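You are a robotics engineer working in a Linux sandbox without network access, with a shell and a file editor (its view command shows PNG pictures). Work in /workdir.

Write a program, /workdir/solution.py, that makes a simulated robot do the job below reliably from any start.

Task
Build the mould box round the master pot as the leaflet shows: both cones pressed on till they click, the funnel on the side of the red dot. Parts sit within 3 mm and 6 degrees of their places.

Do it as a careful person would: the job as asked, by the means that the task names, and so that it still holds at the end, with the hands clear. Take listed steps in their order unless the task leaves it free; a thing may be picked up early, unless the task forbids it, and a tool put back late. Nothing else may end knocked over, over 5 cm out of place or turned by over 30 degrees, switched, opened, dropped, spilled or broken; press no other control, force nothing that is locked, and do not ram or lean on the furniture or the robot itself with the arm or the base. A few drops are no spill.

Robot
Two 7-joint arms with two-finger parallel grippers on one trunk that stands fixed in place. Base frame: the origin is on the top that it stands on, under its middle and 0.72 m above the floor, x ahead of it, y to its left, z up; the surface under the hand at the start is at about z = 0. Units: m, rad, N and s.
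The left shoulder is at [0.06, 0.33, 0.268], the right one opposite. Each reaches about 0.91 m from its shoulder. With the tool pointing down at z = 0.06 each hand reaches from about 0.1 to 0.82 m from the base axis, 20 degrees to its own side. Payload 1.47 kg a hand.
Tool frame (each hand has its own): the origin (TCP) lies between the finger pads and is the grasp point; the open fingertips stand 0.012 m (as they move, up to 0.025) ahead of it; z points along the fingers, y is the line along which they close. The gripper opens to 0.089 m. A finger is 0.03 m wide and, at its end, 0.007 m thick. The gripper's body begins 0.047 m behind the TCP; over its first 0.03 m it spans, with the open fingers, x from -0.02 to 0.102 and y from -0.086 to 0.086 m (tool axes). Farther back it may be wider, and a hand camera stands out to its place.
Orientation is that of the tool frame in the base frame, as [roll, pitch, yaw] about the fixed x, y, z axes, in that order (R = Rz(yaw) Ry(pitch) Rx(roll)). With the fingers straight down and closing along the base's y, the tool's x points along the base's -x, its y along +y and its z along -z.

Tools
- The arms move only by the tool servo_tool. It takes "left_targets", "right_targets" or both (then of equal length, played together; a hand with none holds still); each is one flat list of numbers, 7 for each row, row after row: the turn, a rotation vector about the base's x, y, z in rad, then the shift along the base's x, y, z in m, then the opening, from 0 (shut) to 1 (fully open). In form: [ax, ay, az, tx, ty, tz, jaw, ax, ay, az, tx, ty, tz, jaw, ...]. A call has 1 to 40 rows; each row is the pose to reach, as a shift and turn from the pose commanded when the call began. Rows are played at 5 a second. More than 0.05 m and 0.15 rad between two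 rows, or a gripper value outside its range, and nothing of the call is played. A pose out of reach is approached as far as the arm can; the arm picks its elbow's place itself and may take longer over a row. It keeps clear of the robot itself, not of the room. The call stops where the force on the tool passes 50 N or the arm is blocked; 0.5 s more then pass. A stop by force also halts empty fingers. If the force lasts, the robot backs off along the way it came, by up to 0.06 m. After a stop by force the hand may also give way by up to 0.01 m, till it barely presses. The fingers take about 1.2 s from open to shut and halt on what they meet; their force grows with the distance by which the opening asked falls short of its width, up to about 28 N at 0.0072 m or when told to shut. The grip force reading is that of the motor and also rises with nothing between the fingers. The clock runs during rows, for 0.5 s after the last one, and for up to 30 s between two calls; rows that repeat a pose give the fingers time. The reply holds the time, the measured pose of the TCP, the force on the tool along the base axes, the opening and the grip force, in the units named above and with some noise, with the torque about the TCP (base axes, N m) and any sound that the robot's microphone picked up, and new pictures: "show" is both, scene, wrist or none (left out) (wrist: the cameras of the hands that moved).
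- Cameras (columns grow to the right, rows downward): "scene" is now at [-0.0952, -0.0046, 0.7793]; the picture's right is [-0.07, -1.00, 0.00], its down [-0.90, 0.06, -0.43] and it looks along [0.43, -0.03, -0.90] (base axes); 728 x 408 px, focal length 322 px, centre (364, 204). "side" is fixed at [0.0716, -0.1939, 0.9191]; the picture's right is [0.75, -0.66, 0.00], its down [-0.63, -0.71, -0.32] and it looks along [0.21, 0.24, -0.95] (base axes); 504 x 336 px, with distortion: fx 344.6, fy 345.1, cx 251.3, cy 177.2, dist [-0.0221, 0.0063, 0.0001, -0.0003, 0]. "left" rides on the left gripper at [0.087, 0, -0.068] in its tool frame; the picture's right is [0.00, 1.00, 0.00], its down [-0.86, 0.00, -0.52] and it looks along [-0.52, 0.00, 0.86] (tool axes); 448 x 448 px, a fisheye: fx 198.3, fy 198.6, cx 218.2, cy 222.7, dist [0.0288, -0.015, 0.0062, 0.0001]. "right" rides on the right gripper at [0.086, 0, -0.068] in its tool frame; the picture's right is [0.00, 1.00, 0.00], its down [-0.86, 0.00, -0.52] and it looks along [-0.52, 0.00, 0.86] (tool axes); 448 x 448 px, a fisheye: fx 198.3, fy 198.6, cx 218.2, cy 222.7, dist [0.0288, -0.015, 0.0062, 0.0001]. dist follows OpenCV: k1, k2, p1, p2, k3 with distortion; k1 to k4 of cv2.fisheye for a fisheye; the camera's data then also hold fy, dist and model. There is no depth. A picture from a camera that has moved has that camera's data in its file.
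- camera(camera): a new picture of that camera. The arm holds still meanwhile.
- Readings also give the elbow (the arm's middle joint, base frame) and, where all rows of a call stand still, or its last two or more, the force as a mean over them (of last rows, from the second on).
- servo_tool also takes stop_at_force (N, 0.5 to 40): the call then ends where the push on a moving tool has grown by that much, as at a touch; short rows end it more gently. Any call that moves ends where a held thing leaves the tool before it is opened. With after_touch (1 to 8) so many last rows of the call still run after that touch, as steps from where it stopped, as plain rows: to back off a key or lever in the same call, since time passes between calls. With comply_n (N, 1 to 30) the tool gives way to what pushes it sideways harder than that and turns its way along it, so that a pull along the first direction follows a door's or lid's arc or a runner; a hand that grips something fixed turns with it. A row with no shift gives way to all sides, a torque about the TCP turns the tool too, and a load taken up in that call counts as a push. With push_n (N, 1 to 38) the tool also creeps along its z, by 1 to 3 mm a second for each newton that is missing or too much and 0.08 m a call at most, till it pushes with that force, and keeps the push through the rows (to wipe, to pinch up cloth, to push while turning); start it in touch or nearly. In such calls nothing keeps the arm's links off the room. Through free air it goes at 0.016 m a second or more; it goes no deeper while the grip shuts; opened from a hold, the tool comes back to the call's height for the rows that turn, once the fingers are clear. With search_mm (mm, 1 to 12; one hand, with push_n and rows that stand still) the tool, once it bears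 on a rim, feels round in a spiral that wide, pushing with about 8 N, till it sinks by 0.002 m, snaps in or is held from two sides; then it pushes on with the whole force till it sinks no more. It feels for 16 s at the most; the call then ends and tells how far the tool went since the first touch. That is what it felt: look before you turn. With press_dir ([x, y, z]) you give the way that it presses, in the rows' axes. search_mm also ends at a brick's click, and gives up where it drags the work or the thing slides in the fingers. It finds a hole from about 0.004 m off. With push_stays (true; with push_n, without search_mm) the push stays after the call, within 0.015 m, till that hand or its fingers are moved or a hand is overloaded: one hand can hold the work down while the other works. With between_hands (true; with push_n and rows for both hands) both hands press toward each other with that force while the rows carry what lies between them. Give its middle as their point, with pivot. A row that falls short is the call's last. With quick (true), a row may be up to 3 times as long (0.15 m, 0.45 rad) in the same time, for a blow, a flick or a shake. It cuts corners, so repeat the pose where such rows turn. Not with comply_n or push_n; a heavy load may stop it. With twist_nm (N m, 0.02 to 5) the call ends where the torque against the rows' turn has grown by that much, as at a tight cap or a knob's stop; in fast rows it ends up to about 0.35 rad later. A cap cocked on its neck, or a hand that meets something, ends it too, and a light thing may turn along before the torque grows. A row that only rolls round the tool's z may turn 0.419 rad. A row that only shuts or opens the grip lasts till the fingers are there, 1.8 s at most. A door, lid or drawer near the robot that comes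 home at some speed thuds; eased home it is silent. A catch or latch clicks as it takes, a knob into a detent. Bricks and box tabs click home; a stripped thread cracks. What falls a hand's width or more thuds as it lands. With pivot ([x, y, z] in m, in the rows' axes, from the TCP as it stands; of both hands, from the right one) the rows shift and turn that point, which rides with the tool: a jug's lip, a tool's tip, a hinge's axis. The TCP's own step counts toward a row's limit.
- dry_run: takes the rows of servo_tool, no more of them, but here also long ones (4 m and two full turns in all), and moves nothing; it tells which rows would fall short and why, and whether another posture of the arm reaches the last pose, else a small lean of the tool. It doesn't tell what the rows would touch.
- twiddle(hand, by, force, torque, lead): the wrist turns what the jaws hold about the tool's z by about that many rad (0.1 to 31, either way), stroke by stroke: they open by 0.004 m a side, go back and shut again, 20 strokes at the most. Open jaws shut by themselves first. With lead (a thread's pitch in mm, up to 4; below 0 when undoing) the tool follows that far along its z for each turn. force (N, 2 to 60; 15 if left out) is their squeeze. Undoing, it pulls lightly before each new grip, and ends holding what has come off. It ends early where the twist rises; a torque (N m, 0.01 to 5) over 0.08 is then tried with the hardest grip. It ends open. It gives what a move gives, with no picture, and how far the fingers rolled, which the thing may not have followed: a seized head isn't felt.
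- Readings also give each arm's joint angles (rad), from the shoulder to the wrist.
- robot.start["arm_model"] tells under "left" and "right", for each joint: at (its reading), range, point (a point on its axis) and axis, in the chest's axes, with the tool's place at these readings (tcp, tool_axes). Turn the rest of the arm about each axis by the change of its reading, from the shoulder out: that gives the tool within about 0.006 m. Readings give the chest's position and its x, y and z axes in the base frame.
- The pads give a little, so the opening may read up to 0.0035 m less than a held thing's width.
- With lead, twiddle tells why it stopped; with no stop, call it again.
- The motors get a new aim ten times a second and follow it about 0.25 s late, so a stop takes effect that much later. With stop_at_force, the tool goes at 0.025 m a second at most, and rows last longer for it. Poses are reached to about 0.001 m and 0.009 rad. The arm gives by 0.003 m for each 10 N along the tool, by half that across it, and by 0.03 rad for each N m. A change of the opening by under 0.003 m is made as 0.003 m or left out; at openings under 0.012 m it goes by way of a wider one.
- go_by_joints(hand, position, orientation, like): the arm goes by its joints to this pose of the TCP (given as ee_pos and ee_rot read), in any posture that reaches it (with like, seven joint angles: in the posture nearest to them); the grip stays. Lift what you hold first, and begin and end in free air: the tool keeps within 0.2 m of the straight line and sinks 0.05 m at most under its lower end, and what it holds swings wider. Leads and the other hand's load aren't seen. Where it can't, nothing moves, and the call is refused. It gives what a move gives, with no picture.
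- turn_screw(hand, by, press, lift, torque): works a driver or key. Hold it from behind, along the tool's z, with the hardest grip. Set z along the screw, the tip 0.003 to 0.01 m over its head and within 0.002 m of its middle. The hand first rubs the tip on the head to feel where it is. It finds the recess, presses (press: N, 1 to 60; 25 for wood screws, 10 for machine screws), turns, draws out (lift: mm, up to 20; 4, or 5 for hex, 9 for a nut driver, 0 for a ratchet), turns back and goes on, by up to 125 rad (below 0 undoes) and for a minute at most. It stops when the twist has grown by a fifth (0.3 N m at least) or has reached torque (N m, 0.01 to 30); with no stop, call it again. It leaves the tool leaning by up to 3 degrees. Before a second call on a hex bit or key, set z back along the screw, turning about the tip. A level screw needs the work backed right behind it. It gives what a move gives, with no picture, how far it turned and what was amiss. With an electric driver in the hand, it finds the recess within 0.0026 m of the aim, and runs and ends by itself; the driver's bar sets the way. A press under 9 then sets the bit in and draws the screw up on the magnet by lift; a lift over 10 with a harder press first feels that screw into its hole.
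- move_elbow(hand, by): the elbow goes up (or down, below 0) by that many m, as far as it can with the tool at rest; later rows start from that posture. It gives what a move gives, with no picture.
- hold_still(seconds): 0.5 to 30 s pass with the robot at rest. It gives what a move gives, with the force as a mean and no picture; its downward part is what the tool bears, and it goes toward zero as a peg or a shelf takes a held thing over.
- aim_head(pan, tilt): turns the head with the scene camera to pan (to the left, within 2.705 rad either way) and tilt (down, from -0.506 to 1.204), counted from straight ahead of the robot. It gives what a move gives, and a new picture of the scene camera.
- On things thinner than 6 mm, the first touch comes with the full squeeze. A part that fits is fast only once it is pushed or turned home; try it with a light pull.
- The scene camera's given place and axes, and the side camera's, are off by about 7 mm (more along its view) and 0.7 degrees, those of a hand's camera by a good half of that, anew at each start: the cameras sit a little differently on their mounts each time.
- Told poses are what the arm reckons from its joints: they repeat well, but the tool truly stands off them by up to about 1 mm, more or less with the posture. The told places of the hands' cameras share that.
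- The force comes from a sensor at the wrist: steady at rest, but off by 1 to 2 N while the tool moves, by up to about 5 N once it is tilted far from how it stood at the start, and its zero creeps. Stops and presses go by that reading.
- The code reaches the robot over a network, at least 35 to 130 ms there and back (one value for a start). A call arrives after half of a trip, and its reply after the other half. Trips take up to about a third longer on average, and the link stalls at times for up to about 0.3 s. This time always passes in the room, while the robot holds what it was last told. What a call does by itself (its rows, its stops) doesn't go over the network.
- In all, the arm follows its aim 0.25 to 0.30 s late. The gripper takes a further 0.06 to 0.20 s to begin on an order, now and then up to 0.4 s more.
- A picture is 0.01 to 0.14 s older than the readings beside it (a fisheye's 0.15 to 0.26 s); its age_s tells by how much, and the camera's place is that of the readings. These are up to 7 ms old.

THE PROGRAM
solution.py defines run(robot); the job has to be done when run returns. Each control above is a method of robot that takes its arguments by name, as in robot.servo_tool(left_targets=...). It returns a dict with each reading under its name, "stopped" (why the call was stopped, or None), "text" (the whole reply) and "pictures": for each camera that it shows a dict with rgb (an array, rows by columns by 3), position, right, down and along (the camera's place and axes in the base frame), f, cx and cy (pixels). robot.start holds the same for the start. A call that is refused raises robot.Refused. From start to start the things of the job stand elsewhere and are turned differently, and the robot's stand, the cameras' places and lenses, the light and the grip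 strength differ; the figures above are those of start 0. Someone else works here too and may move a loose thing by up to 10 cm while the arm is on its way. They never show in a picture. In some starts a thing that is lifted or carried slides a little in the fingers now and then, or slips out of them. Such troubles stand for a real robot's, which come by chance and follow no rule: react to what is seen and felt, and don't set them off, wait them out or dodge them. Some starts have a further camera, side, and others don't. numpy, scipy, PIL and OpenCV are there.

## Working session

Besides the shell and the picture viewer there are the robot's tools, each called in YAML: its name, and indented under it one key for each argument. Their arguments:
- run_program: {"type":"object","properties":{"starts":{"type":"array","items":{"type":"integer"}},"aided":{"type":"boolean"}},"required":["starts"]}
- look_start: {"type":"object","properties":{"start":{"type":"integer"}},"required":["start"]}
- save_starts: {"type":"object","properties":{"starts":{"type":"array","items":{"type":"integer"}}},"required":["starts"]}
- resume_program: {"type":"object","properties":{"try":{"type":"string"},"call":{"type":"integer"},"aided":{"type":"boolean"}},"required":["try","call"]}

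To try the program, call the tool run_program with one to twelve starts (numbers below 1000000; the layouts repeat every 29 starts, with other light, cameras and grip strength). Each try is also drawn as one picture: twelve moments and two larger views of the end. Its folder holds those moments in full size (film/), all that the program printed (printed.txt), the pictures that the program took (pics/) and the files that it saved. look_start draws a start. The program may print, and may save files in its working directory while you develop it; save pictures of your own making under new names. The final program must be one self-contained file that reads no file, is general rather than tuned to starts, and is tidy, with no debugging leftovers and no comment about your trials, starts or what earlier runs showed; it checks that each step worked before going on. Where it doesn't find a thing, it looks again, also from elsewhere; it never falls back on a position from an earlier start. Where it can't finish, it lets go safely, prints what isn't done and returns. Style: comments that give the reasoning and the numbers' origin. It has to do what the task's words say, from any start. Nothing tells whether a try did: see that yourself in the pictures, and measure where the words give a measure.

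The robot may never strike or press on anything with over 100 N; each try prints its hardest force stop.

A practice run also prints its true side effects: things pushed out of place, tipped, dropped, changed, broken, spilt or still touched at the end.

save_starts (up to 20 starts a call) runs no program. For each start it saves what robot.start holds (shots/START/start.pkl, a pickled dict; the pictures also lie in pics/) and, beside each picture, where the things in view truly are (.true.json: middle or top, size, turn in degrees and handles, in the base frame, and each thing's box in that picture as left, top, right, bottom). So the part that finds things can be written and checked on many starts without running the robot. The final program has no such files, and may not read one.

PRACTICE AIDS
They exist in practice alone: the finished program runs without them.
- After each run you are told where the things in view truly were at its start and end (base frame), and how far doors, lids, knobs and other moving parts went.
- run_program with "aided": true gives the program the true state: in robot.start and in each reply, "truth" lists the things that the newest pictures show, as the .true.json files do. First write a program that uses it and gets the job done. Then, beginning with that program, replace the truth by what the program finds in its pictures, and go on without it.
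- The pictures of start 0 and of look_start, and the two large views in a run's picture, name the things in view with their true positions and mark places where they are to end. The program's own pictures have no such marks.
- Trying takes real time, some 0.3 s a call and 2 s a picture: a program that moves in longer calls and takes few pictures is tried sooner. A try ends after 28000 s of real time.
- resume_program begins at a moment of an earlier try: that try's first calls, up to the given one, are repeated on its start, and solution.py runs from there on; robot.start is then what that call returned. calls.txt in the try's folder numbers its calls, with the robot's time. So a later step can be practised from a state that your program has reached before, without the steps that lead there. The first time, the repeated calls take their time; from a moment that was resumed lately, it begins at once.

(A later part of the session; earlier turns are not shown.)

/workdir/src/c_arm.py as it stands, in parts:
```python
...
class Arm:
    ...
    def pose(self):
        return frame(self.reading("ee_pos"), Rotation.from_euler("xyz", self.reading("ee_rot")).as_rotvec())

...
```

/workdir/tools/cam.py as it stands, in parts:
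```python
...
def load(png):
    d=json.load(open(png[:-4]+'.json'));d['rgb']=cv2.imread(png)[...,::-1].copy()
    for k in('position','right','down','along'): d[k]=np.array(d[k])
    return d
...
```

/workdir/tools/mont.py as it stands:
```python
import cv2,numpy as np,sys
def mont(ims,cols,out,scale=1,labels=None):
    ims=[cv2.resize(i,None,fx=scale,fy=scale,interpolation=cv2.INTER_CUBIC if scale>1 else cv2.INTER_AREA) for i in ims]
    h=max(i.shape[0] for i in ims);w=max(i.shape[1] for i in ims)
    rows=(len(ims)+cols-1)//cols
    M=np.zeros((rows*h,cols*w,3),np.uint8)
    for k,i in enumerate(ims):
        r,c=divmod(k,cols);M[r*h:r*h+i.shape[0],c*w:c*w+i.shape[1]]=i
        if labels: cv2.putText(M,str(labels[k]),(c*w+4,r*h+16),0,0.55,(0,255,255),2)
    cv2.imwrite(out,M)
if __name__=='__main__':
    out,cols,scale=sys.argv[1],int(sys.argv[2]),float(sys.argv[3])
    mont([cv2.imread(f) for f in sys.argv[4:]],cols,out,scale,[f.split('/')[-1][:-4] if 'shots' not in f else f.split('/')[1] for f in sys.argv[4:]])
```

```bash
cd /workdir; for n in 1 2 3 4 5 6 7 8; do echo "== $n"; grep -E "calibrated|scene|rack \[|TROUBLE|reply|no plan|put down" runs/016_start$n/printed.txt | grep -v "'heard': 'snap'" | cut -c1-150 | head -16; done; grep -h DEPTH runs/016_start*/printed.txt | awk '{print $4,$5,$7,$8,$9,$10}' | sed 's/F.*//' | sort | awk '{k=$1; a[k]=a[k] " | " $2 "N" $3 " " $4 " " $5 " " $6} END{for(k in a) print k, a[k]}'
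```

```text
== 1
[8 16s] scene [334. 204.   0.] yaw-90.0 lean0.0 [337.1 418.8   0. ] yaw-92.3 lean0.0 [491.6 233.9   0. ] yaw-5.0 lean0.0
[20 33s] calibrated left [336.8 199.9   0. ] yaw-89.8 lean0.0 [  0.1  -1.2   4.2  -0.9  -3.5  -1.5 -11.6   5.8  -0.8] 0.89
[36 61s] calibrated right [336.8 200.1   0. ] yaw-90.0 lean0.0 [-4.1 -1.2 -0.2 -0.1 -1.6 -6.  -2.3  2.4 -1.1] 0.84
[36 61s] rack [338.7 415.3   0. ] yaw-89.7 lean0.0 0.63
[71 101s]    reply: stopped in row 9 (right hand): the held thing left the tool; the commanded pose is now the measured one {}
[71 101s] put down True [0.2 0.3 6.3]
[80 110s] no plan: 12 picks, 0 options
[93 130s] put down True [ 0.4 -0.3 -0.3]
[102 138s] no plan: 12 picks, 0 options
[102 138s] TROUBLE no way to take it was found
[123 166s] put down True [0.6 0.2 0.7]
[177 230s] put down True [-0.3 -0.1  1.3]
[402 490s] TROUBLE it keeps turning up elsewhere
[441 529s] TROUBLE it keeps turning up elsewhere
[480 567s] TROUBLE it keeps turning up elsewhere
== 2
[9 20s] scene [290.  52.   0.] yaw-90.0 lean0.0 [282.5 261.3   0. ] yaw-90.0 lean0.0 [486.8  88.9   0. ] yaw5.0 lean0.0
[21 38s] calibrated left [287.3  50.4   0. ] yaw-89.8 lean0.0 [ 5.6 -2.7  3.7  3.7  0.2  1.  -3.6  3.2  1.5] 0.88
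[37 67s] calibrated right [287.2  49.1   0. ] yaw-90.2 lean0.0 [-1.1  5.2 -4.3  3.9 -3.9  4.5 -9.5  1.8  2.8] 0.87
[37 67s] rack [289.8 264.7   0. ] yaw-89.9 lean0.0 0.55
[59 101s] put down True [-0.9  0.5 -0.4]
[116 170s] put down True [0.3 0.1 0.7]
[149 207s] TROUBLE the right arm did not get there (None)
[169 228s]    reply: None {'heard': 'pop'}
[355 434s] TROUBLE it is no longer where it was
[358 437s] no plan: 36 picks, 0 options
[379 465s] put down True [-0.1 -1.1 -0. ]
[399 483s] TROUBLE no clear pose is in reach
== 3
[8 16s] scene [330. 100.   0.] yaw-90.0 lean0.0 [329.4 304.3   0. ] yaw-90.0 lean0.0 [512.6  46.1   0. ] yaw-2.5 lean0.0
[20 33s] calibrated left [336.7 100.1   0. ] yaw-89.7 lean0.0 [ 7.9  2.7  5.   5.3 -3.2  3.6  2.6  0.6 -0.1] 0.86
[36 60s] calibrated right [337.3  99.7   0. ] yaw-89.8 lean0.0 [  4.3   3.3   4.2   4.3  -0.8  -1.8 -11.   -1.4  -0.8] 0.88
[36 60s] rack [338.4 315.    0. ] yaw-89.6 lean0.0 0.67
[62 108s] put down True [ 0.   0.2 -0.5]
[126 206s] put down True [-0.4 -0.  -0.2]
[364 436s] TROUBLE no clear pose is in reach
== 4
[9 20s] scene [338.  48.   0.] yaw-90.0 lean0.0 [338.2 260.4   0. ] yaw-91.1 lean0.0 [517.7 154.9   0. ] yaw-2.5 lean0.0
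[21 38s] calibrated left [336.8  50.4   0. ] yaw-89.5 lean0.0 [ 1.6 -1.2  8.  -1.2  0.9 -4.3 -1.9  2.1  2.6] 0.84
[37 67s] calibrated right [336.8  49.8   0. ] yaw-89.8 lean0.0 [ 2.2  2.8  3.4  3.3 -0.8  3.  -7.9 -4.1 -3.5] 0.93
[37 67s] rack [338.2 265.    0. ] yaw-89.6 lean0.0 0.63
[59 101s] put down True [ 0.1 -0.1  0.9]
[92 140s] TROUBLE the right arm did not get there (None)
[112 161s]    reply: None {'heard': 'pop'}
[145 202s] put down True [0.1 0.1 0.7]
[260 319s] TROUBLE it would not go in
[286 344s]    reply: stopped in row 2 (right hand): the held thing left the tool; the commanded pose is now the measured one {}
[286 344s] TROUBLE the right arm did not get there (stopped in row 2 (right hand): the held thing left the tool; the commanded pose is now the measure
[351 398s] TROUBLE it keeps turning up elsewhere
== 5
[9 21s] scene [326. -44.   0.] yaw-90.0 lean0.0 [325.  159.5   0. ] yaw-91.1 lean0.0 [516.  42.   0.] yaw0.0 lean0.0
[21 40s] calibrated left [336.9 -49.7   0. ] yaw-90.0 lean0.0 [ 1.7 -1.1  0.2  0.4  1.2  1.5  0.7  4.8  2.9] 0.87
[37 69s] calibrated right [336.7 -49.9   0. ] yaw-90.1 lean0.0 [  1.9  -1.3  -2.2  -0.5   0.2   7.8 -12.3  -1.   -2.9] 0.92
[37 69s] rack [339.6 165.4   0. ] yaw-90.1 lean0.0 0.76
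[37 69s] no plan: 0 picks, 0 options
[37 69s] no plan: 0 picks, 0 options
[37 69s] TROUBLE no way to take it was found
[40 74s] no plan: 0 picks, 0 options
[40 74s] no plan: 0 picks, 0 options
[40 74s] TROUBLE no way to take it was found
[43 78s] no plan: 0 picks, 0 options
[43 78s] no plan: 0 picks, 0 options
[43 78s] TROUBLE no way to take it was found
== 6
[8 16s] scene [334. 100.   0.] yaw-90.0 lean0.0 [336.1 306.9   0. ] yaw-90.0 lean0.0 [540.6 178.9   0. ] yaw2.5 lean0.0
[20 33s] calibrated left [336.6 100.2   0. ] yaw-90.2 lean0.0 [ 3.8 -5.4 -3.4  2.9  1.  -0.6 -7.   1.4 -0.3] 0.89
[36 60s] calibrated right [337.7 100.2   0. ] yaw-89.9 lean0.0 [-0.2 -0.3  1.5  1.  -1.9  2.5 -3.2 -0.   0.2] 0.91
[36 60s] rack [339.9 315.6   0. ] yaw-89.9 lean0.0 0.69
[36 60s] no plan: 0 picks, 0 options
[43 74s] TROUBLE the fingers touched something on the way down
[46 75s] no plan: 0 picks, 0 options
[62 94s] put down True [-0.  -0.2 -0.8]
[89 125s] put down True [0.3 0.1 1. ]
[148 189s] put down True [0.6 0.  0. ]
[353 416s] no plan: 40 picks, 0 options
[369 437s] put down True [ 0.2 -0.5  0.2]
[392 448s]    reply: None {'left hand out of reach, approached as far as the arm can': 'row 2 (row 2: the arm would meet the other arm; short by 0.041
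[392 448s] TROUBLE the left arm did not get there (None)
[393 449s]    reply: None {'left hand out of reach, approached as far as the arm can': 'row 1 (row 1: the arm would meet the other arm; short by 0.025
== 7
[8 15s] scene [278. 108.   0.] yaw-90.0 lean0.0 [278.9 311.4   0. ] yaw-91.0 lean0.0 [478.  96.   0.] yaw0.0 lean0.0
[20 32s] calibrated left [286.9 100.1   0. ] yaw-89.5 lean0.0 [-4.1 -3.1  8.8 -1.   2.3  5.5 -6.4 -3.3 -3. ] 0.88
[36 60s] calibrated right [286.2 100.2   0. ] yaw-90.4 lean0.0 [-0.2  0.2 -7.8  1.   0.5 -9.8 -1.7 -0.7  0.1] 0.91
[36 60s] rack [288.3 314.5   0. ] yaw-89.5 lean0.0 0.42
[49 81s] TROUBLE the fingers did not close on it
[71 114s] put down True [0.2 0.5 0.4]
[130 188s] put down False [-0.3  0.1 -1.8]
== 8
[9 19s] scene [278. 108.   0.] yaw-90.0 lean0.0 [282.3 315.5   0. ] yaw-90.9 lean0.0 [481.9  82.    0. ] yaw-2.5 lean0.0
[21 36s] calibrated left [286.9 100.3   0. ] yaw-89.7 lean0.0 [-0.3  0.9  5.8 -2.7 -0.5  1.1 -3.3  3.6 -1.9] 0.85
[37 64s] calibrated right [286.9 100.1   0. ] yaw-90.0 lean0.0 [-4.1  0.9 -0.2  0.7 -2.2 -6.1  5.4 -0.3 -2. ] 0.93
[37 64s] rack [288.9 315.3   0. ] yaw-89.8 lean0.0 0.62
[63 97s] put down True [ 0.1 -0.5 -0.9]
[121 160s] put down True [ 0.2  0.3 -0.3]
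[238 288s]    reply: None {'left hand out of reach, approached as far as the arm can': 'row 1 (row 1: joint 2, 4 at its end (1 is at the shoulder); sh
[241 292s]    reply: stopped in row 2 (left hand): the held thing left the tool; the commanded pose is now the measured one {}
[241 292s] TROUBLE the left arm did not get there (stopped in row 2 (left hand): the held thing left the tool; the commanded pose is now the measured 
  | N   
BRIDGE  | 3N[ 0.4 -0.4 0.5]
POT  | 3N[ 0. -0.4 0.1] | 3N[-0.1 -0.1 0.6]  | 3N[-0.1 0.4 1.3]  | 3N[-0.1 0.7 1. ] | 3N[-0.3 -0.1 1.8]  | 3N[-0.4 0.2 0.8] 
PIN  | 3N[ 1. -0.5 -0.9] | 3N[-0.5 -1.1 30.8]  | 8N[-0.5 -0.8 30.7] 
LONG_WALL  | 3N[ 0.1 -0. 10.2] | 3N[ 0.1 -0.3 0. | 3N[ 0.1 -0.7 10.7] | 3N[ 0.1 0.5 10.9] | 3N[ 0.3 -0.9 11.2] | 3N[ 0.4 -0.1 -0. | 3N[ 0.5 -0.1 10.1] | 3N[ 0.6 -0.4 10.5] | 3N[ 1. -0.1 9.7] | 3N[-0.2 -0.3 9.6]  | 3N[-0.2 0.8 0.7]  | 3N[-0.3 0.6 5.2]  | 3N[-0.5 0.1 10.1]  | 3N[0.1 0.5 0.1]  | 3N[0.3 0.2 9.6]  | 3N[0.5 0.6 0.5]  | 8N[ 0. -0.1 0.2] | 8N[ 0.2 -0.3 10.3] | 8N[ 0.4 -0.3 -0.3] | 8N[ 0.6 -0.1 10.6] | 8N[ 0.6 0.5 -0.6] | 8N[ 0.7 -0.3 -0.2] | 8N[ 0.9 -0.2 10.2] | 8N[ 1.1 -0.1 -0.1] | 8N[0.1 0.2 9.7]  | 8N[0.6 0.5 1.4]  | 8N[1.3 0.3 9.3] 
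CONE  | 3N[ 0.1 -0.3 2.9] | 3N[ 0.3 -0.6 2.2] | 3N[ 0.4 0.6 13.1] | 3N[ 0.5 -0.1 1. | 3N[ 0.5 -0.1 1.3] | 3N[ 0.5 -0.9 2.4] | 3N[ 0.5 1.2 13.2] | 3N[ 0.6 -1.6 13.4] | 3N[ 0.6 0.3 13.2] | 3N[ 0.6 2.6 13.4] | 3N[ 0.7 -0.1 2.7] | 3N[ 0.8 -0.5 -0. | 3N[ 0.8 0.4 13.4] | 3N[ 0.8 1. 13.5] | 3N[ 0.9 -0.5 -0. | 3N[ 1.1 -0.2 3.3] | 3N[ 1.1 2.8 13.4] | 3N[ 1.4 0.4 13.5] | 3N[ 1.8 0.4 13.5] | 3N[ 2. 1.5 13.3] | 3N[ 2.6 2.5 13.2] | 3N[-0. -0.6 3. ] | 3N[-0.2 0.2 2.4]  | 3N[-0.2 0.9 13.6]  | 3N[-0.5 0.5 0.2]  | 3N[-0.9 -1. 13.4]  | 3N[-1.7 1.7 13.4]  | 3N[0. 0.1 4. ] | 3N[0.3 0.1 1.1]  | 3N[0.6 0.1 4.4]  | 8N[ 0.2 -0.7 2.8] | 8N[ 0.2 1.1 13.7] | 8N[ 0.4 0.6 13.1] | 8N[ 0.6 1.2 13.3] | 8N[ 0.6 1.4 13.5] | 8N[ 0.7 -1.2 13.4] | 8N[ 0.9 2.7 13.4] | 8N[ 1.1 0.4 13.2] | 8N[ 1.4 -0.7 13.4] | 8N[ 1.5 0.4 13.5] | 8N[ 1.7 0.7 13.5] | 8N[ 1.7 1.8 13.3] | 8N[ 1.9 2.7 13.3] | 8N[ 2.5 2.4 13.2] | 8N[-0.4 -0.5 13.4]  | 8N[-1.5 1.8 13.4] 
SHORT_WALL  | 3N[ 0.1 -0.4 10.1] | 3N[ 0.1 0.3 10.6] | 3N[ 0.2 -0.4 1.8] | 3N[ 0.3 -0.2 0.8] | 3N[ 0.4 -0.3 2. | 3N[-0. -0.3 10.9]  | 3N[-0. 0.3 1.6]  | 3N[-0.2 0.3 9.8]  | 3N[-0.4 -0.1 1.1]  | 3N[-0.4 -0.1 10. ] | 8N[-0.1 -0.5 1.3]  | 8N[-0.2 -0.3 0.8]  | 8N[-0.2 -0.4 1.8]  | 8N[0. 0. 0.9]  | 8N[0.2 0.2 1. ]
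```

```bash
cd /workdir && cat > tools/lg.sh <<'E'
#!/bin/bash
# lg.sh RUN_startN from to : log lines between two call numbers
f=/workdir/runs/$1/log.txt; [ -f $f ] || f=/workdir/runs/$1/printed.txt
awk -v a=${2:-0} -v b=${3:-99999} '{n=substr($1,2)+0; if(n>=a&&n<=b)print}' $f | grep -v -E "${4:-fit (sure|found)|CHECKPOINT}" | sed -E 's/  +/ /g; s/\[ /[/g; s/stopped in row [0-9]+ \([a-z]+ hand\): //; s/; the commanded pose[^{]*//; s/the force on the tool changed by as much as was asked/touch/' | cut -c1-${W:-170}
E
chmod +x tools/lg.sh; tools/lg.sh 016_start1 36 125; echo; tools/lg.sh 016_start2 135 172; echo; tools/lg.sh 016_start4 80 116
```

```text
[36 61s] calibrated right [336.8 200.1 0. ] yaw-90.0 lean0.0 [-4.1 -1.2 -0.2 -0.1 -1.6 -6. -2.3 2.4 -1.1] 0.84
[36 61s] fit cal: x [-4.1 -1.2 -0.2 -0.1 -1.6 -6. -2.3 2.4 -1.1] swell -0.1 merit 0.84 n 756
[36 61s] rack [338.7 415.3 0. ] yaw-89.7 lean0.0 0.63
[36 61s] fit rack: x [-0.3 -1.2 45.9] swell -0.3 merit 0.63 n 667
[36 61s] map CONE[214 202] l95 y-72 g1 e[0 0 0] | PIN[164 212] l90 y-94 g1 e[1 0 0] | FUNNEL[75 84] l0 y-144 g0 | CONE[211 113] l95 y78 g0 | POT[323 25] l0 y-5 g1 e[-1 -1
[36 61s] ===== a cone
[37 61s] dry: right hand would fall short: row 6, 7, 8, 9, 10, 11 (row 6: the arm would meet the other arm; short by 0.016 m and 0.017 rad; no clear posture reaches
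[38 61s] dry: right hand would fall short: row 20, 21, 22, 23, 24 (row 20: the arm would meet the other arm; short by 0.027 m and 0.052 rad; no clear posture reache
[39 61s] dry: right hand would fall short: row 8, 9, 10, 11, 12 (row 8: the arm would meet the other arm; short by 0.018 m and 0.087 rad; another posture of the arm
[40 61s] dry: right hand would fall short: row 19, 20, 21, 22, 23 (row 19: the arm would meet the other arm; short by 0.008 m and 0.0 rad; another posture of the ar
[41 61s] dry: right hand would fall short: row 6, 7, 8, 9, 10, 11 (row 6: the arm would meet the other arm; short by 0.019 m and 0.035 rad; no clear posture reaches
[42 61s] dry: right hand would fall short: row 20, 21, 22, 23, 24, 25 (row 20: the arm would meet the other arm; short by 0.014 m and 0.035 rad; no clear posture re
[46 69s] map POT[325 23] l0 y4 g1 e[1 -3 0] | FUNNEL[76 84] l0 y-137 g0 | CONE[214 201] l95 y-70 g2 e[0 -1 0] | CONE[212 114] l95 y92 g1 e[0 -1 0] | PIN[164 212] l90 y-95
[48 69s] dry: right hand would fall short: row 16, 17, 18, 19, 20 (row 16: the arm would meet the other arm; short by 0.015 m and 0.14 rad; no clear posture reaches
[49 69s] dry: right hand would fall short: row 22, 23, 24, 25, 26 (row 22: the arm would meet the other arm; short by 0.015 m and 0.07 rad; no clear posture reaches
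[50 69s] plan right cost 4.5 pick [218 190 27] h-70 t-5 open 31 place [322 196 56] h15 t66 asked 3
[53 78s] map CONE[215 201] l95 y-70 g2 e[1 -1 0] | FUNNEL[79 88] l0 y2 g1 e[-2 0 0] | CONE[211 116] l95 y92 g2 e[-1 1 0] | PIN[164 212] l90 y-94 g1 e[1 0 0] ; all: BCCFHP
[60 88s] gripped 15.7 of 15; off [-0.8 -0.4 0.2] F [-0.3 0. 0.1]
[62 89s] dry: right hand would fall short: row 21, 22, 23, 24, 25, 26, 27, 28, 29, 30, 31 (row 21: the arm would meet the other arm; short by 0.004 m and 0.07 rad; 
[63 89s] dry: right hand would fall short: row 30, 31, 32, 33 (row 30: the arm would meet the other arm; short by 0.015 m and 0.07 rad; no clear posture reaches the
[64 89s] dry: right hand would fall short: row 24, 25, 26, 27, 28, 29, 30, 31, 32, 33 (row 24: the arm would meet the other arm; short by 0.008 m and 0.14 rad; anot
[65 89s] dry: right hand would fall short: row 31 (row 31: the arm would meet the other arm; short by 0.02 m and 0.087 rad; another posture of the arm reaches the l
[66 89s] dry: right hand would fall short: row 19, 20, 21, 22, 23, 24, 25, 26, 27, 28, 29, 30, 31 (row 19: the arm would meet the other arm; short by 0.004 m and 0.
[70 98s] fit held: x [1.1 -0.4 0. 0. -3.9 -1.4] swell -0.1 merit 0.57 n 37
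[70 98s] fit plate: x [1.1 -0.4 -0.5 -1. -1.1 -2.1] swell -0.2 merit 0.87 n 139
[71 101s] reply: the held thing left the tool{}
[71 101s] put down True [0.2 0.3 6.3]
[76 105s] map CONE[290 170] l95 y109 g0 ; all: BCCFHPP
[80 110s] map POT[324 24] l0 y8 g1 e[0 -2 0] | CONE[282 167] l95 y48 g2 e[0 0 0] | PIN[163 212] l90 y-93 g1 e[0 0 0] | HOLDER[312 -70] l0 y0 g1 ; all: BCCFHPP
[80 110s] no plan: 12 picks, 0 options
[82 110s] plan right cost 3.9 pick [280 169 45] h48 t0 open 31 place [215 22 29] h48 t0 asked 2
[85 116s] map POT[323 25] l0 y5 g1 e[-1 -1 0] | PIN[164 212] l90 y-94 g1 e[1 0 0] ; all: BCCFHPP
[89 123s] gripped 15.7 of 15; off [0.2 0.6 0. ] F [-0.2 0.3 0.4]
[93 130s] put down True [0.4 -0.3 -0.3]
[98 134s] map POT[323 26] l0 y1 g1 e[-1 0 0] | BRIDGE[139 -93] l0 y-143 g0 | FUNNEL[80 88] l0 y13 g1 e[-1 0 0] | CONE[211 115] l95 y92 g2 e[-1 0 0] | CONE[217 20] l95 y48
[102 138s] map FUNNEL[81 88] l0 y4 g1 e[0 0 0] | CONE[218 20] l95 y47 g2 e[1 -1 0] | HOLDER[312 -70] l0 y180 g1 ; all: BBCCFHPP
[102 138s] no plan: 12 picks, 0 options
[102 138s] TROUBLE no way to take it was found
[105 142s] map POT[324 26] l0 y1 g1 e[0 0 0] | FUNNEL[81 88] l0 y15 g1 e[0 0 0] | CONE[212 115] l95 y92 g2 e[0 0 0] | CONE[218 20] l95 y48 g2 e[1 -1 0] ; all: BBCCFHPP
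[107 142s] plan right cost 3.2 pick [212 127 27] h92 t-5 open 31 place [341 185 56] h105 t66 asked 2
[110 147s] map FUNNEL[79 87] l0 y7 g1 e[-2 -1 0] | PIN[164 212] l90 y-94 g2 e[1 0 0] ; all: BBCCFHPP
[117 157s] gripped 15.7 of 15; off [0.3 0.5 0.5] F [-0.1 0.2 0.2]
[122 163s] fit held: x [-0.2 0.3 0. -0. 14.6 -2.2] swell -0.0 merit 0.49 n 35
[122 163s] fit plate: x [1.2 0.5 -0. 0.4 -1.1 -1.5] swell -0.1 merit 0.88 n 133
[123 166s] put down True [0.6 0.2 0.7]

[138 195s] fit held: x [-0. -0. -0. 0.8 -16.6 0. ] swell 0.3 merit 0.74 n 37
[138 195s] fit plate: x [-0. -0.6 0.5 0.1 1.3 1.6] swell -0.2 merit 0.84 n 191
[141 197s] fit held: x [0.1 0. -0. 1.1 0.9 0. ] swell 0.3 merit 0.81 n 37
[141 197s] fit plate: x [-0. -0.7 0.2 -1.3 1.3 0.9] swell -0.1 merit 0.86 n 178
[145 201s] DEPTH CONE 3 N [0.7 -0.1 2.7] F [0.4 0.3 0.3]
[146 202s] press 15 None [-0.4 -4.1 12.8]
[147 204s] reply: None {'heard': 'snap'}
[147 204s] press 20 snap [-3.5 -9.1 25.6]
[149 207s] TROUBLE the right arm did not get there (None)
[152 209s] map BRIDGE[141 -196] l0 y-128 g1 e[-1 -1 0] | FUNNEL[183 16] l0 y23 g1 e[0 -1 0] | CONE[260 85] l0 y4 g1 e[0 -1 0] ; all: BCFHPP
[156 213s] map POT[420 -199] l0 y119 g0 | BRIDGE[141 -195] l0 y-128 g1 e[-1 0 0] | FUNNEL[182 16] l0 y5 g1 e[-1 -1 0] | CONE[260 85] l0 y1 g2 e[0 -1 0] ; all: BCFHPP
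[158 213s] plan right cost 1.6 pick [260 85 47] h135 t0 open 31 place [260 85 47] h133 t0 asked 2
[161 218s] map POT[426 -195] l0 y123 g0 | BRIDGE[140 -196] l0 y-127 g1 e[-2 -1 0] | FUNNEL[183 16] l0 y13 g1 e[0 -1 0] ; all: BCFHPP
[168 227s] gripped 15.1 of 15; off [0.1 0.3 0. ] F [0.9 1.3 0.3]
[169 228s] reply: None {'heard': 'pop'}

[81 126s] fit held: x [-0.5 0.5 -0. -0.5 1.8 -0. ] swell 0.3 merit 0.65 n 32
[81 126s] fit plate: x [-0.2 0.2 0.2 1.4 -3.3 -1.4] swell -0.1 merit 0.87 n 217
[84 128s] fit held: x [0.1 -0.1 -0. 0.1 6.5 -0. ] swell 0.2 merit 0.62 n 35
[84 128s] fit plate: x [-0.3 0.3 -0. 2.2 -3.5 -0.8] swell -0.1 merit 0.85 n 209
[88 133s] DEPTH CONE 3 N [0. 0.1 4. ] F [0.3 -0.6 0.3]
[89 134s] press 15 None [-0.5 -4. 8.8]
[90 136s] reply: None {'heard': 'snap'}
[90 136s] press 20 snap [-4.4 -7.2 24. ]
[92 140s] TROUBLE the right arm did not get there (None)
[95 142s] map BRIDGE[321 -157] l0 y54 g0 | CONE[364 14] l0 y0 g1 e[0 0 0] | PIN[86 -243] l90 y53 g0 ; all: BBCCFHPP
[99 145s] map BRIDGE[337 -151] l0 y-159 g0 | CONE[364 14] l0 y0 g2 e[0 0 0] ; all: BBCCFHPP
[101 145s] plan right cost 1.6 pick [364 14 47] h135 t0 open 31 place [364 14 47] h135 t0 asked 2
[104 150s] map HOLDER[312 -218] l0 y0 g1 ; all: BBCCFHPP
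[111 160s] gripped 15.2 of 15; off [-0.4 -0.3 -0.4] F [-0.2 0.2 -0.3]
[112 161s] reply: None {'heard': 'pop'}
[116 164s] fit held: x [-0.3 0.5 -0. 0.8 12.3 -0. ] swell -0.2 merit 0.58 n 35
[116 164s] fit plate: x [-0.4 0.3 -0. 1.8 -1.9 -0.3] swell -0.1 merit 0.88 n 223
```

```bash
cd /workdir && python - <<'E'
import pickle,numpy as np
np.set_printoptions(suppress=True,precision=3,linewidth=200)
s=pickle.load(open('shots/0/start.pkl','rb'))
for n in ('left','right'):
    m=s['arm_model'][n]
    print(n,[k for k in m])
    for j in m['joints'] if 'joints' in m else m: print('  ',j)
E
grep -h "dry:" runs/016_start*/printed.txt | sed -E 's/.*dry: ([a-z]+) .*\(row [0-9]+: ([^;(]*).*/\1 \2/' | sort | uniq -c | sort -rn
```

```text
left ['at', 'range', 'point', 'axis', 'slides', 'tcp', 'tool_axes']
   at
   range
   point
   axis
   slides
   tcp
   tool_axes
right ['at', 'range', 'point', 'axis', 'slides', 'tcp', 'tool_axes']
   at
   range
   point
   axis
   slides
   tcp
   tool_axes
     25 right the arm would meet the other arm
     17 left joint 3, 5 at its end 
     13 left the arm would meet the other arm
     10 left joint 6, 7 at its end 
      3 left joint 6 at its end 
      1 left the arm would meet the robot's body
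      1 left the arm is stretched
      1 left joint 3, 5 at 
```

View /workdir/runs/016_start6/film.png

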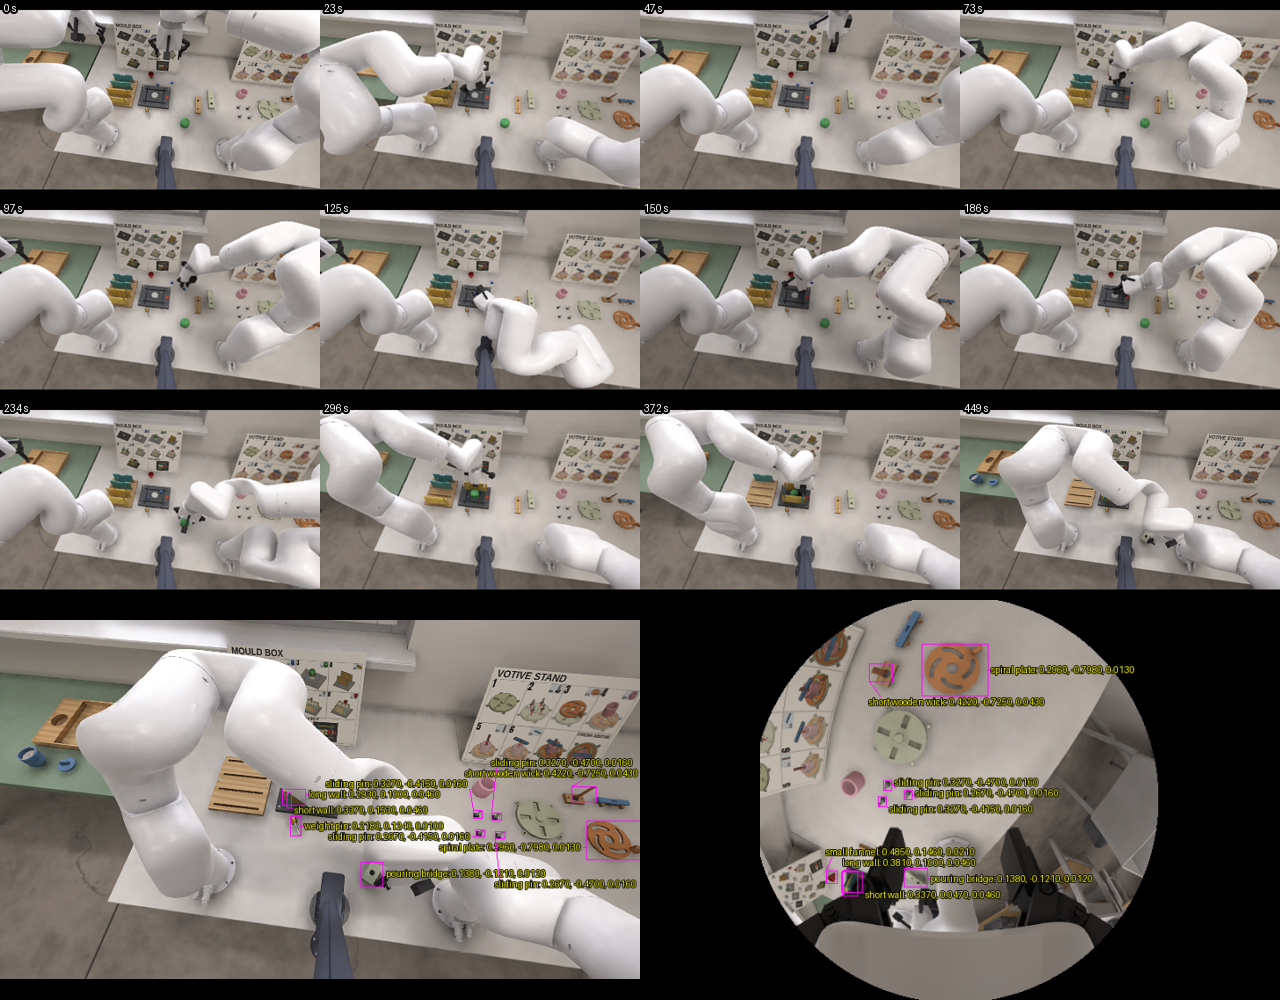

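```bash
cd /workdir && python - <<'E'
import pickle,numpy as np
np.set_printoptions(suppress=True,precision=3,linewidth=200)
s=pickle.load(open('shots/0/start.pkl','rb'))
for n in ('left','right'):
    m=s['arm_model'][n]
    for k in m: print(n,k,np.array(m[k]).tolist() if k!='range' or n=='left' else '')
for n in range(1,12):
    s=pickle.load(open(f'shots/{n}/start.pkl','rb'));print(n,s['left_joint angles'],s['right_joint angles'])
E
grep -h "joint 3, 5" runs/016_start*/printed.txt | head -3; grep -c "joint 3, 5" runs/016_start*/printed.txt
```

```text
left at [1.05226, -0.36896, -0.38362, 2.16019, -0.14102, 1.32854, -2.41536]
left range [[-3.05433, 3.05433], [-2.02458, 2.05949], [-3.05433, 3.05433], [-0.05236, 3.15905], [-3.05433, 3.05433], [-1.65806, 3.10669], [-3.05433, 3.05433]]
left point [[0.06, 0.33, 0.0], [0.06, 0.33, 0.0], [0.0076, 0.4218, 0.2733], [0.0472, 0.3921, 0.2909], [0.3168, 0.1672, 0.283], [0.3168, 0.1672, 0.283], [0.3737, 0.1169, 0.1859]]
left axis [[0.0, 0.0, -1.0], [0.8686, 0.4956, 0.0], [0.1787, -0.3132, -0.9327], [0.6324, 0.7628, -0.135], [-0.7259, 0.6444, 0.2406], [0.6641, 0.7476, 0.0015], [-0.0005, -0.0016, 1.0]]
left slides [False, False, False, False, False, False, False]
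left tcp [0.3737, 0.1171, 0.0361]
left tool_axes [[-1.0, 0.0002, -0.0005], [0.0002, 1.0, 0.0016], [0.0005, 0.0016, -1.0]]
right at [1.45264, -0.32446, -0.87703, 2.05268, -0.25796, 1.31074, -2.47174]
right range 
right point [[0.06, -0.33, 0.0], [0.06, -0.33, 0.0], [0.049, -0.4227, 0.2778], [0.0928, -0.3959, 0.2885], [0.3796, -0.1939, 0.2723], [0.3796, -0.1939, 0.2723], [0.4391, -0.1469, 0.1751]]
right axis [[0.0, 0.0, 1.0], [-0.993, 0.118, 0.0], [-0.0376, -0.3165, 0.9479], [-0.549, 0.7991, 0.245], [0.7573, 0.5997, -0.2587], [-0.6211, 0.7837, -0.0014], [-0.0004, -0.0021, -1.0]]
right slides [False, False, False, False, False, False, False]
right tcp [0.4391, -0.1472, 0.0253]
right tool_axes [[-1.0, -0.0003, 0.0004], [-0.0003, 1.0, -0.0021], [-0.0004, -0.0021, -1.0]]
1 [-0.897, -0.496, 0.229, 2.135, 0.11, 1.492, 2.438] [0.504, 0.187, 0.22, 1.752, -0.042, 1.208, -2.407]
2 [0.623, -0.485, -0.295, 2.251, -0.14, 1.358, -2.752] [0.831, -0.339, -0.192, 2.114, -0.066, 1.363, -2.48]
3 [-0.85, -0.66, 0.297, 2.229, 0.18, 1.553, 2.525] [0.777, 0.063, 0.072, 1.667, -0.007, 1.414, -2.293]
4 [0.627, -0.469, -0.29, 2.229, -0.133, 1.368, -2.749] [0.902, -0.297, -0.232, 1.983, -0.068, 1.45, -2.454]
5 [0.782, -0.246, -0.112, 2.007, -0.028, 1.379, -2.463] [1.84, -0.784, -1.497, 1.929, -0.801, 1.37, -2.567]
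6 [-0.902, -0.417, 0.574, 2.091, 0.225, 1.412, 2.737] [0.754, 0.047, 0.086, 1.731, -0.003, 1.363, -2.3]
7 [-0.627, -0.602, 0.272, 2.241, 0.154, 1.487, 2.726] [0.812, 0.147, 0.096, 1.543, -0.014, 1.452, -2.234]
8 [1.117, -0.756, -0.661, 2.293, -0.436, 1.496, -2.506] [0.784, -0.106, -0.04, 1.843, -0.003, 1.405, -2.396]
9 [0.628, -0.473, -0.298, 2.267, -0.138, 1.332, -2.747] [1.454, -0.351, -0.906, 2.155, -0.291, 1.22, -2.461]
10 [-0.77, -0.735, 0.358, 2.265, 0.237, 1.578, 2.642] [0.56, 0.19, 0.173, 1.513, -0.031, 1.44, -2.409]
11 [1.127, -0.805, -0.84, 2.241, -0.569, 1.518, -2.635] [0.216, 0.29, 0.44, 1.653, -0.131, 1.225, -2.457]
[132 210s]    dry: left hand would fall short: row 12, 13, 14, 15, 16 (row 12: joint 3, 5 at its end (1 is at the shoulder); short by 0.001 m and 0.087 rad; another post
[133 210s]    dry: left hand would fall short: row 16, 17, 18, 19, 20, 21, 22, 23, 24, 25, 26, 27, 28, 29, 30, 31, 32, 33, 34 (row 16: joint 3, 5 at its end (1 is at the
[134 210s]    dry: left hand would fall short: row 12, 13, 14, 15, 16 (row 12: joint 3, 5 at its end (1 is at the shoulder); short by 0.001 m and 0.087 rad; another post
runs/016_start1/printed.txt:0
runs/016_start2/printed.txt:0
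runs/016_start3/printed.txt:18
runs/016_start4/printed.txt:0
runs/016_start5/printed.txt:0
runs/016_start6/printed.txt:0
runs/016_start7/printed.txt:0
runs/016_start8/printed.txt:0
```

```bash
cd /workdir && tools/lg.sh 016_start4 116 185 | head -40; echo; tools/lg.sh 016_start6 36 62; echo; tools/lg.sh 016_start7 36 72; echo; tools/lg.sh 016_start7 112 136; cd runs/016_start4;  python ../../tools/mont.py /workdir/view/m.png 6 0.8 $(ls fit_01[4-8]*.jpg | head -12) $(ls ../016_start7/fit_00[4-7]*.jpg | head -12)
```

```text
[116 164s] fit held: x [-0.3 0.5 -0. 0.8 12.3 -0. ] swell -0.2 merit 0.58 n 35
[116 164s] fit plate: x [-0.4 0.3 -0. 1.8 -1.9 -0.3] swell -0.1 merit 0.88 n 223
[119 166s] fit held: x [0. 0.2 -0. -0.5 20.1 0. ] swell -0.2 merit 0.60 n 32
[119 166s] fit plate: x [-0.4 0.1 -0.1 0.9 -2.7 -0.6] swell -0.2 merit 0.87 n 216
[123 170s] DEPTH CONE 3 N [0.5 -0.1 1.3] F [0.1 -0.1 0.8]
[124 172s] reply: touch{'heard': 'snap'}
[124 172s] press 15 snap [0. -0.4 0. ]
[129 177s] fit seated: x [0.5 0.2 0.3 -3.9 -1.1 0. ] swell 0.1 merit 0.94 n 35
[129 177s] ===== a cone
[131 177s] plan right cost 3.6 pick [504 -192 27] h11 t-5 open 31 place [341 35 56] h105 t66 asked 2
[134 184s] map PIN[111 -223] l90 y-172 g0 | HOLDER[312 -221] l0 y-0 g1 ; all: BBCFHPP
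[139 192s] gripped 15.6 of 15; off [-0.2 -0.6 0.4] F [0.2 0. 0.1]
[144 199s] fit held: x [0.5 0.5 0. -0. 14.9 -0.8] swell 0.0 merit 0.71 n 33
[144 199s] fit plate: x [0.5 0.5 0.4 0.1 -3.2 -1.3] swell -0.2 merit 0.92 n 136
[145 202s] put down True [0.1 0.1 0.7]
[150 206s] map CONE[333 44] l0 y-4 g2 e[0 -1 -1] ; all: BBCFHPP
[152 206s] plan right cost 1.7 pick [333 45 57] h45 t0 open 31 place [310 86 47] h-41 t-0 asked 2
[155 213s] map CONE[333 45] l0 y-4 g2 e[0 0 -1] | BRIDGE[357 -145] l0 y16 g1 e[0 -2 0] | PIN[81 -245] l90 y46 g0 ; all: BCFHPP
[162 223s] gripped 15.2 of 15; off [-0.9 0.4 -0.1] F [-0.1 -0.1 -0.1]
[167 230s] fit held: x [0.2 0.7 0. 1. -12.4 -0. ] swell 0.1 merit 0.53 n 31
[167 230s] fit plate: x [-0.5 0. 0.5 1.1 -1.3 -1. ] swell -0.1 merit 0.90 n 183
[170 232s] fit held: x [0. 0. 0. 0. 0. 0.] swell 0.0 merit 0.00 n 3
[170 232s] fit plate: x [-0.5 0.1 0.5 -0.3 -1.7 1.7] swell -0.1 merit 0.93 n 175
[172 234s] reply: None {'heard': 'snap'}
[174 236s] DEPTH CONE 3 N [0.4 0.6 13.1] F [-0.6 -1.7 2.2]
[175 237s] DEPTH CONE 8 N [0.4 0.6 13.1] F [-0.2 -0.9 1.4]
[180 242s] DEPTH CONE 3 N [1.4 0.4 13.5] F [-0.2 -0.1 1.4]
[181 243s] DEPTH CONE 8 N [1.4 -0.7 13.4] F [-0.3 -0.1 0.7]

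[36 60s] calibrated right [337.7 100.2 0. ] yaw-89.9 lean0.0 [-0.2 -0.3 1.5 1. -1.9 2.5 -3.2 -0. 0.2] 0.91
[36 60s] fit cal: x [-0.2 -0.3 1.5 1. -1.9 2.5 -3.2 -0. 0.2] swell -0.1 merit 0.91 n 756
[36 60s] rack [339.9 315.6 0. ] yaw-89.9 lean0.0 0.69
[36 60s] fit rack: x [-8.6 0.1 1. ] swell -0.3 merit 0.69 n 629
[36 60s] map HOLDER[311 -169] l0 y-0 g1 | PIN[219 124] l90 y27 g2 e[1 0 0] | BRIDGE[357 -251] l0 y-179 g0 | FUNNEL[487 147] l0 y5 g1 e[2 1 0] | POT[182 -96] l0 y6 g1 e[0 
[36 60s] ===== a cone
[36 60s] no plan: 0 picks, 0 options
[38 60s] plan right cost 9.7 pick [438 100 28] h37 t0 open 23 place [427 -76 28] h37 t0 asked 2
[41 69s] map POT[206 -77] l0 y-147 g0 | FUNNEL[486 146] l0 y1 g2 e[1 0 0] ; all: BCCFHPPP
[43 74s] TROUBLE the fingers touched something on the way down
[46 75s] map CONE[428 95] l95 y56 g2 e[1 -1 0] | POT[206 -77] l0 y-148 g0 | FUNNEL[486 146] l0 y6 g2 e[1 0 0] ; all: BCCFHPPP
[46 75s] no plan: 0 picks, 0 options
[48 75s] plan right cost 9.3 pick [437 99 28] h36 t0 open 23 place [427 -76 28] h36 t0 asked 2
[51 79s] map POT[208 -76] l0 y-148 g0 | FUNNEL[487 146] l0 y0 g2 e[2 0 0] | PIN[284 140] l90 y-163 g0 ; all: BCCFHPPPP
[58 88s] gripped 15.3 of 15; off [-0.6 -0.2 0. ] F [0.2 -0.2 0.1]
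[62 94s] put down True [-0. -0.2 -0.8]

[36 60s] calibrated right [286.2 100.2 0. ] yaw-90.4 lean0.0 [-0.2 0.2 -7.8 1. 0.5 -9.8 -1.7 -0.7 0.1] 0.91
[36 60s] fit cal: x [-0.2 0.2 -7.8 1. 0.5 -9.8 -1.7 -0.7 0.1] swell -0.0 merit 0.91 n 756
[36 60s] rack [288.3 314.5 0. ] yaw-89.5 lean0.0 0.42
[36 60s] fit rack: x [-11. 1.1 26.4] swell -0.2 merit 0.42 n 678
[36 60s] map BRIDGE[357 -124] l0 y148 g1 e[2 -1 0] | PIN[440 209] l90 y-74 g1 e[1 -1 0] | POT[159 108] l0 y-3 g1 e[-1 2 0] | FUNNEL[349 -20] l65 y-86 g1 e[-1 -1 1] | CONE
[36 60s] ===== a cone
[38 60s] plan right cost 3.9 pick [405 92 27] h-85 t-5 open 31 place [297 89 56] h135 t66 asked 2
[41 70s] map POT[157 109] l0 y-9 g1 e[-3 3 0] | FUNNEL[348 -19] l65 y-86 g1 e[-2 0 1] | CONE[410 54] l95 y-162 g2 e[-1 1 0] ; all: BCCFHPP
[48 79s] gripped 0.0 of 15; off [-0.3 -0. 0.8] F [-0.2 -0.2 0.2]
[49 81s] TROUBLE the fingers did not close on it
[52 83s] map POT[158 109] l0 y7 g1 e[-2 3 0] | FUNNEL[349 -19] l65 y-86 g1 e[-1 0 1] | CONE[390 183] l95 y95 g0 ; all: BCCFHPP
[54 83s] plan right cost 5.5 pick [399 50 27] h-162 t-5 open 31 place [297 89 56] h135 t66 asked 2
[58 95s] map CONE[391 184] l95 y80 g0 | PIN[442 211] l90 y-78 g1 e[3 1 0] ; all: BCCFHPP
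[65 104s] gripped 15.6 of 15; off [0.3 0.3 0.5] F [-0.1 0.3 -0.1]
[70 110s] fit held: x [0.3 -0.1 -0. -0. -10.8 0.1] swell -0.2 merit 0.62 n 37
[70 110s] fit plate: x [0.6 -0. 0.5 -0.7 -1.9 3.9] swell -0.1 merit 0.93 n 128
[71 114s] put down True [0.2 0.5 0.4]

[113 154s] plan right cost 5.8 pick [391 168 27] h-89 t-5 open 31 place [297 89 56] h135 t66 asked 2
[117 164s] map CONE[390 180] l95 y-89 g2 e[-1 0 0] ; all: BCFHPP
[124 173s] gripped 15.6 of 15; off [-0.4 0.7 0.7] F [-0.2 -0.1 -0.3]
[129 184s] fit held: x [-0.7 0.1 -0. 0. -3.6 0.1] swell 0.2 merit 0.63 n 37
[129 184s] fit plate: x [0.3 0.1 0.1 -2.5 -0.6 2.7] swell -0.2 merit 0.94 n 131
[130 188s] put down False [-0.3 0.1 -1.8]
[135 192s] map CONE[282 94] l0 y-0 g2 e[0 0 -1] ; all: BCFHPP
```

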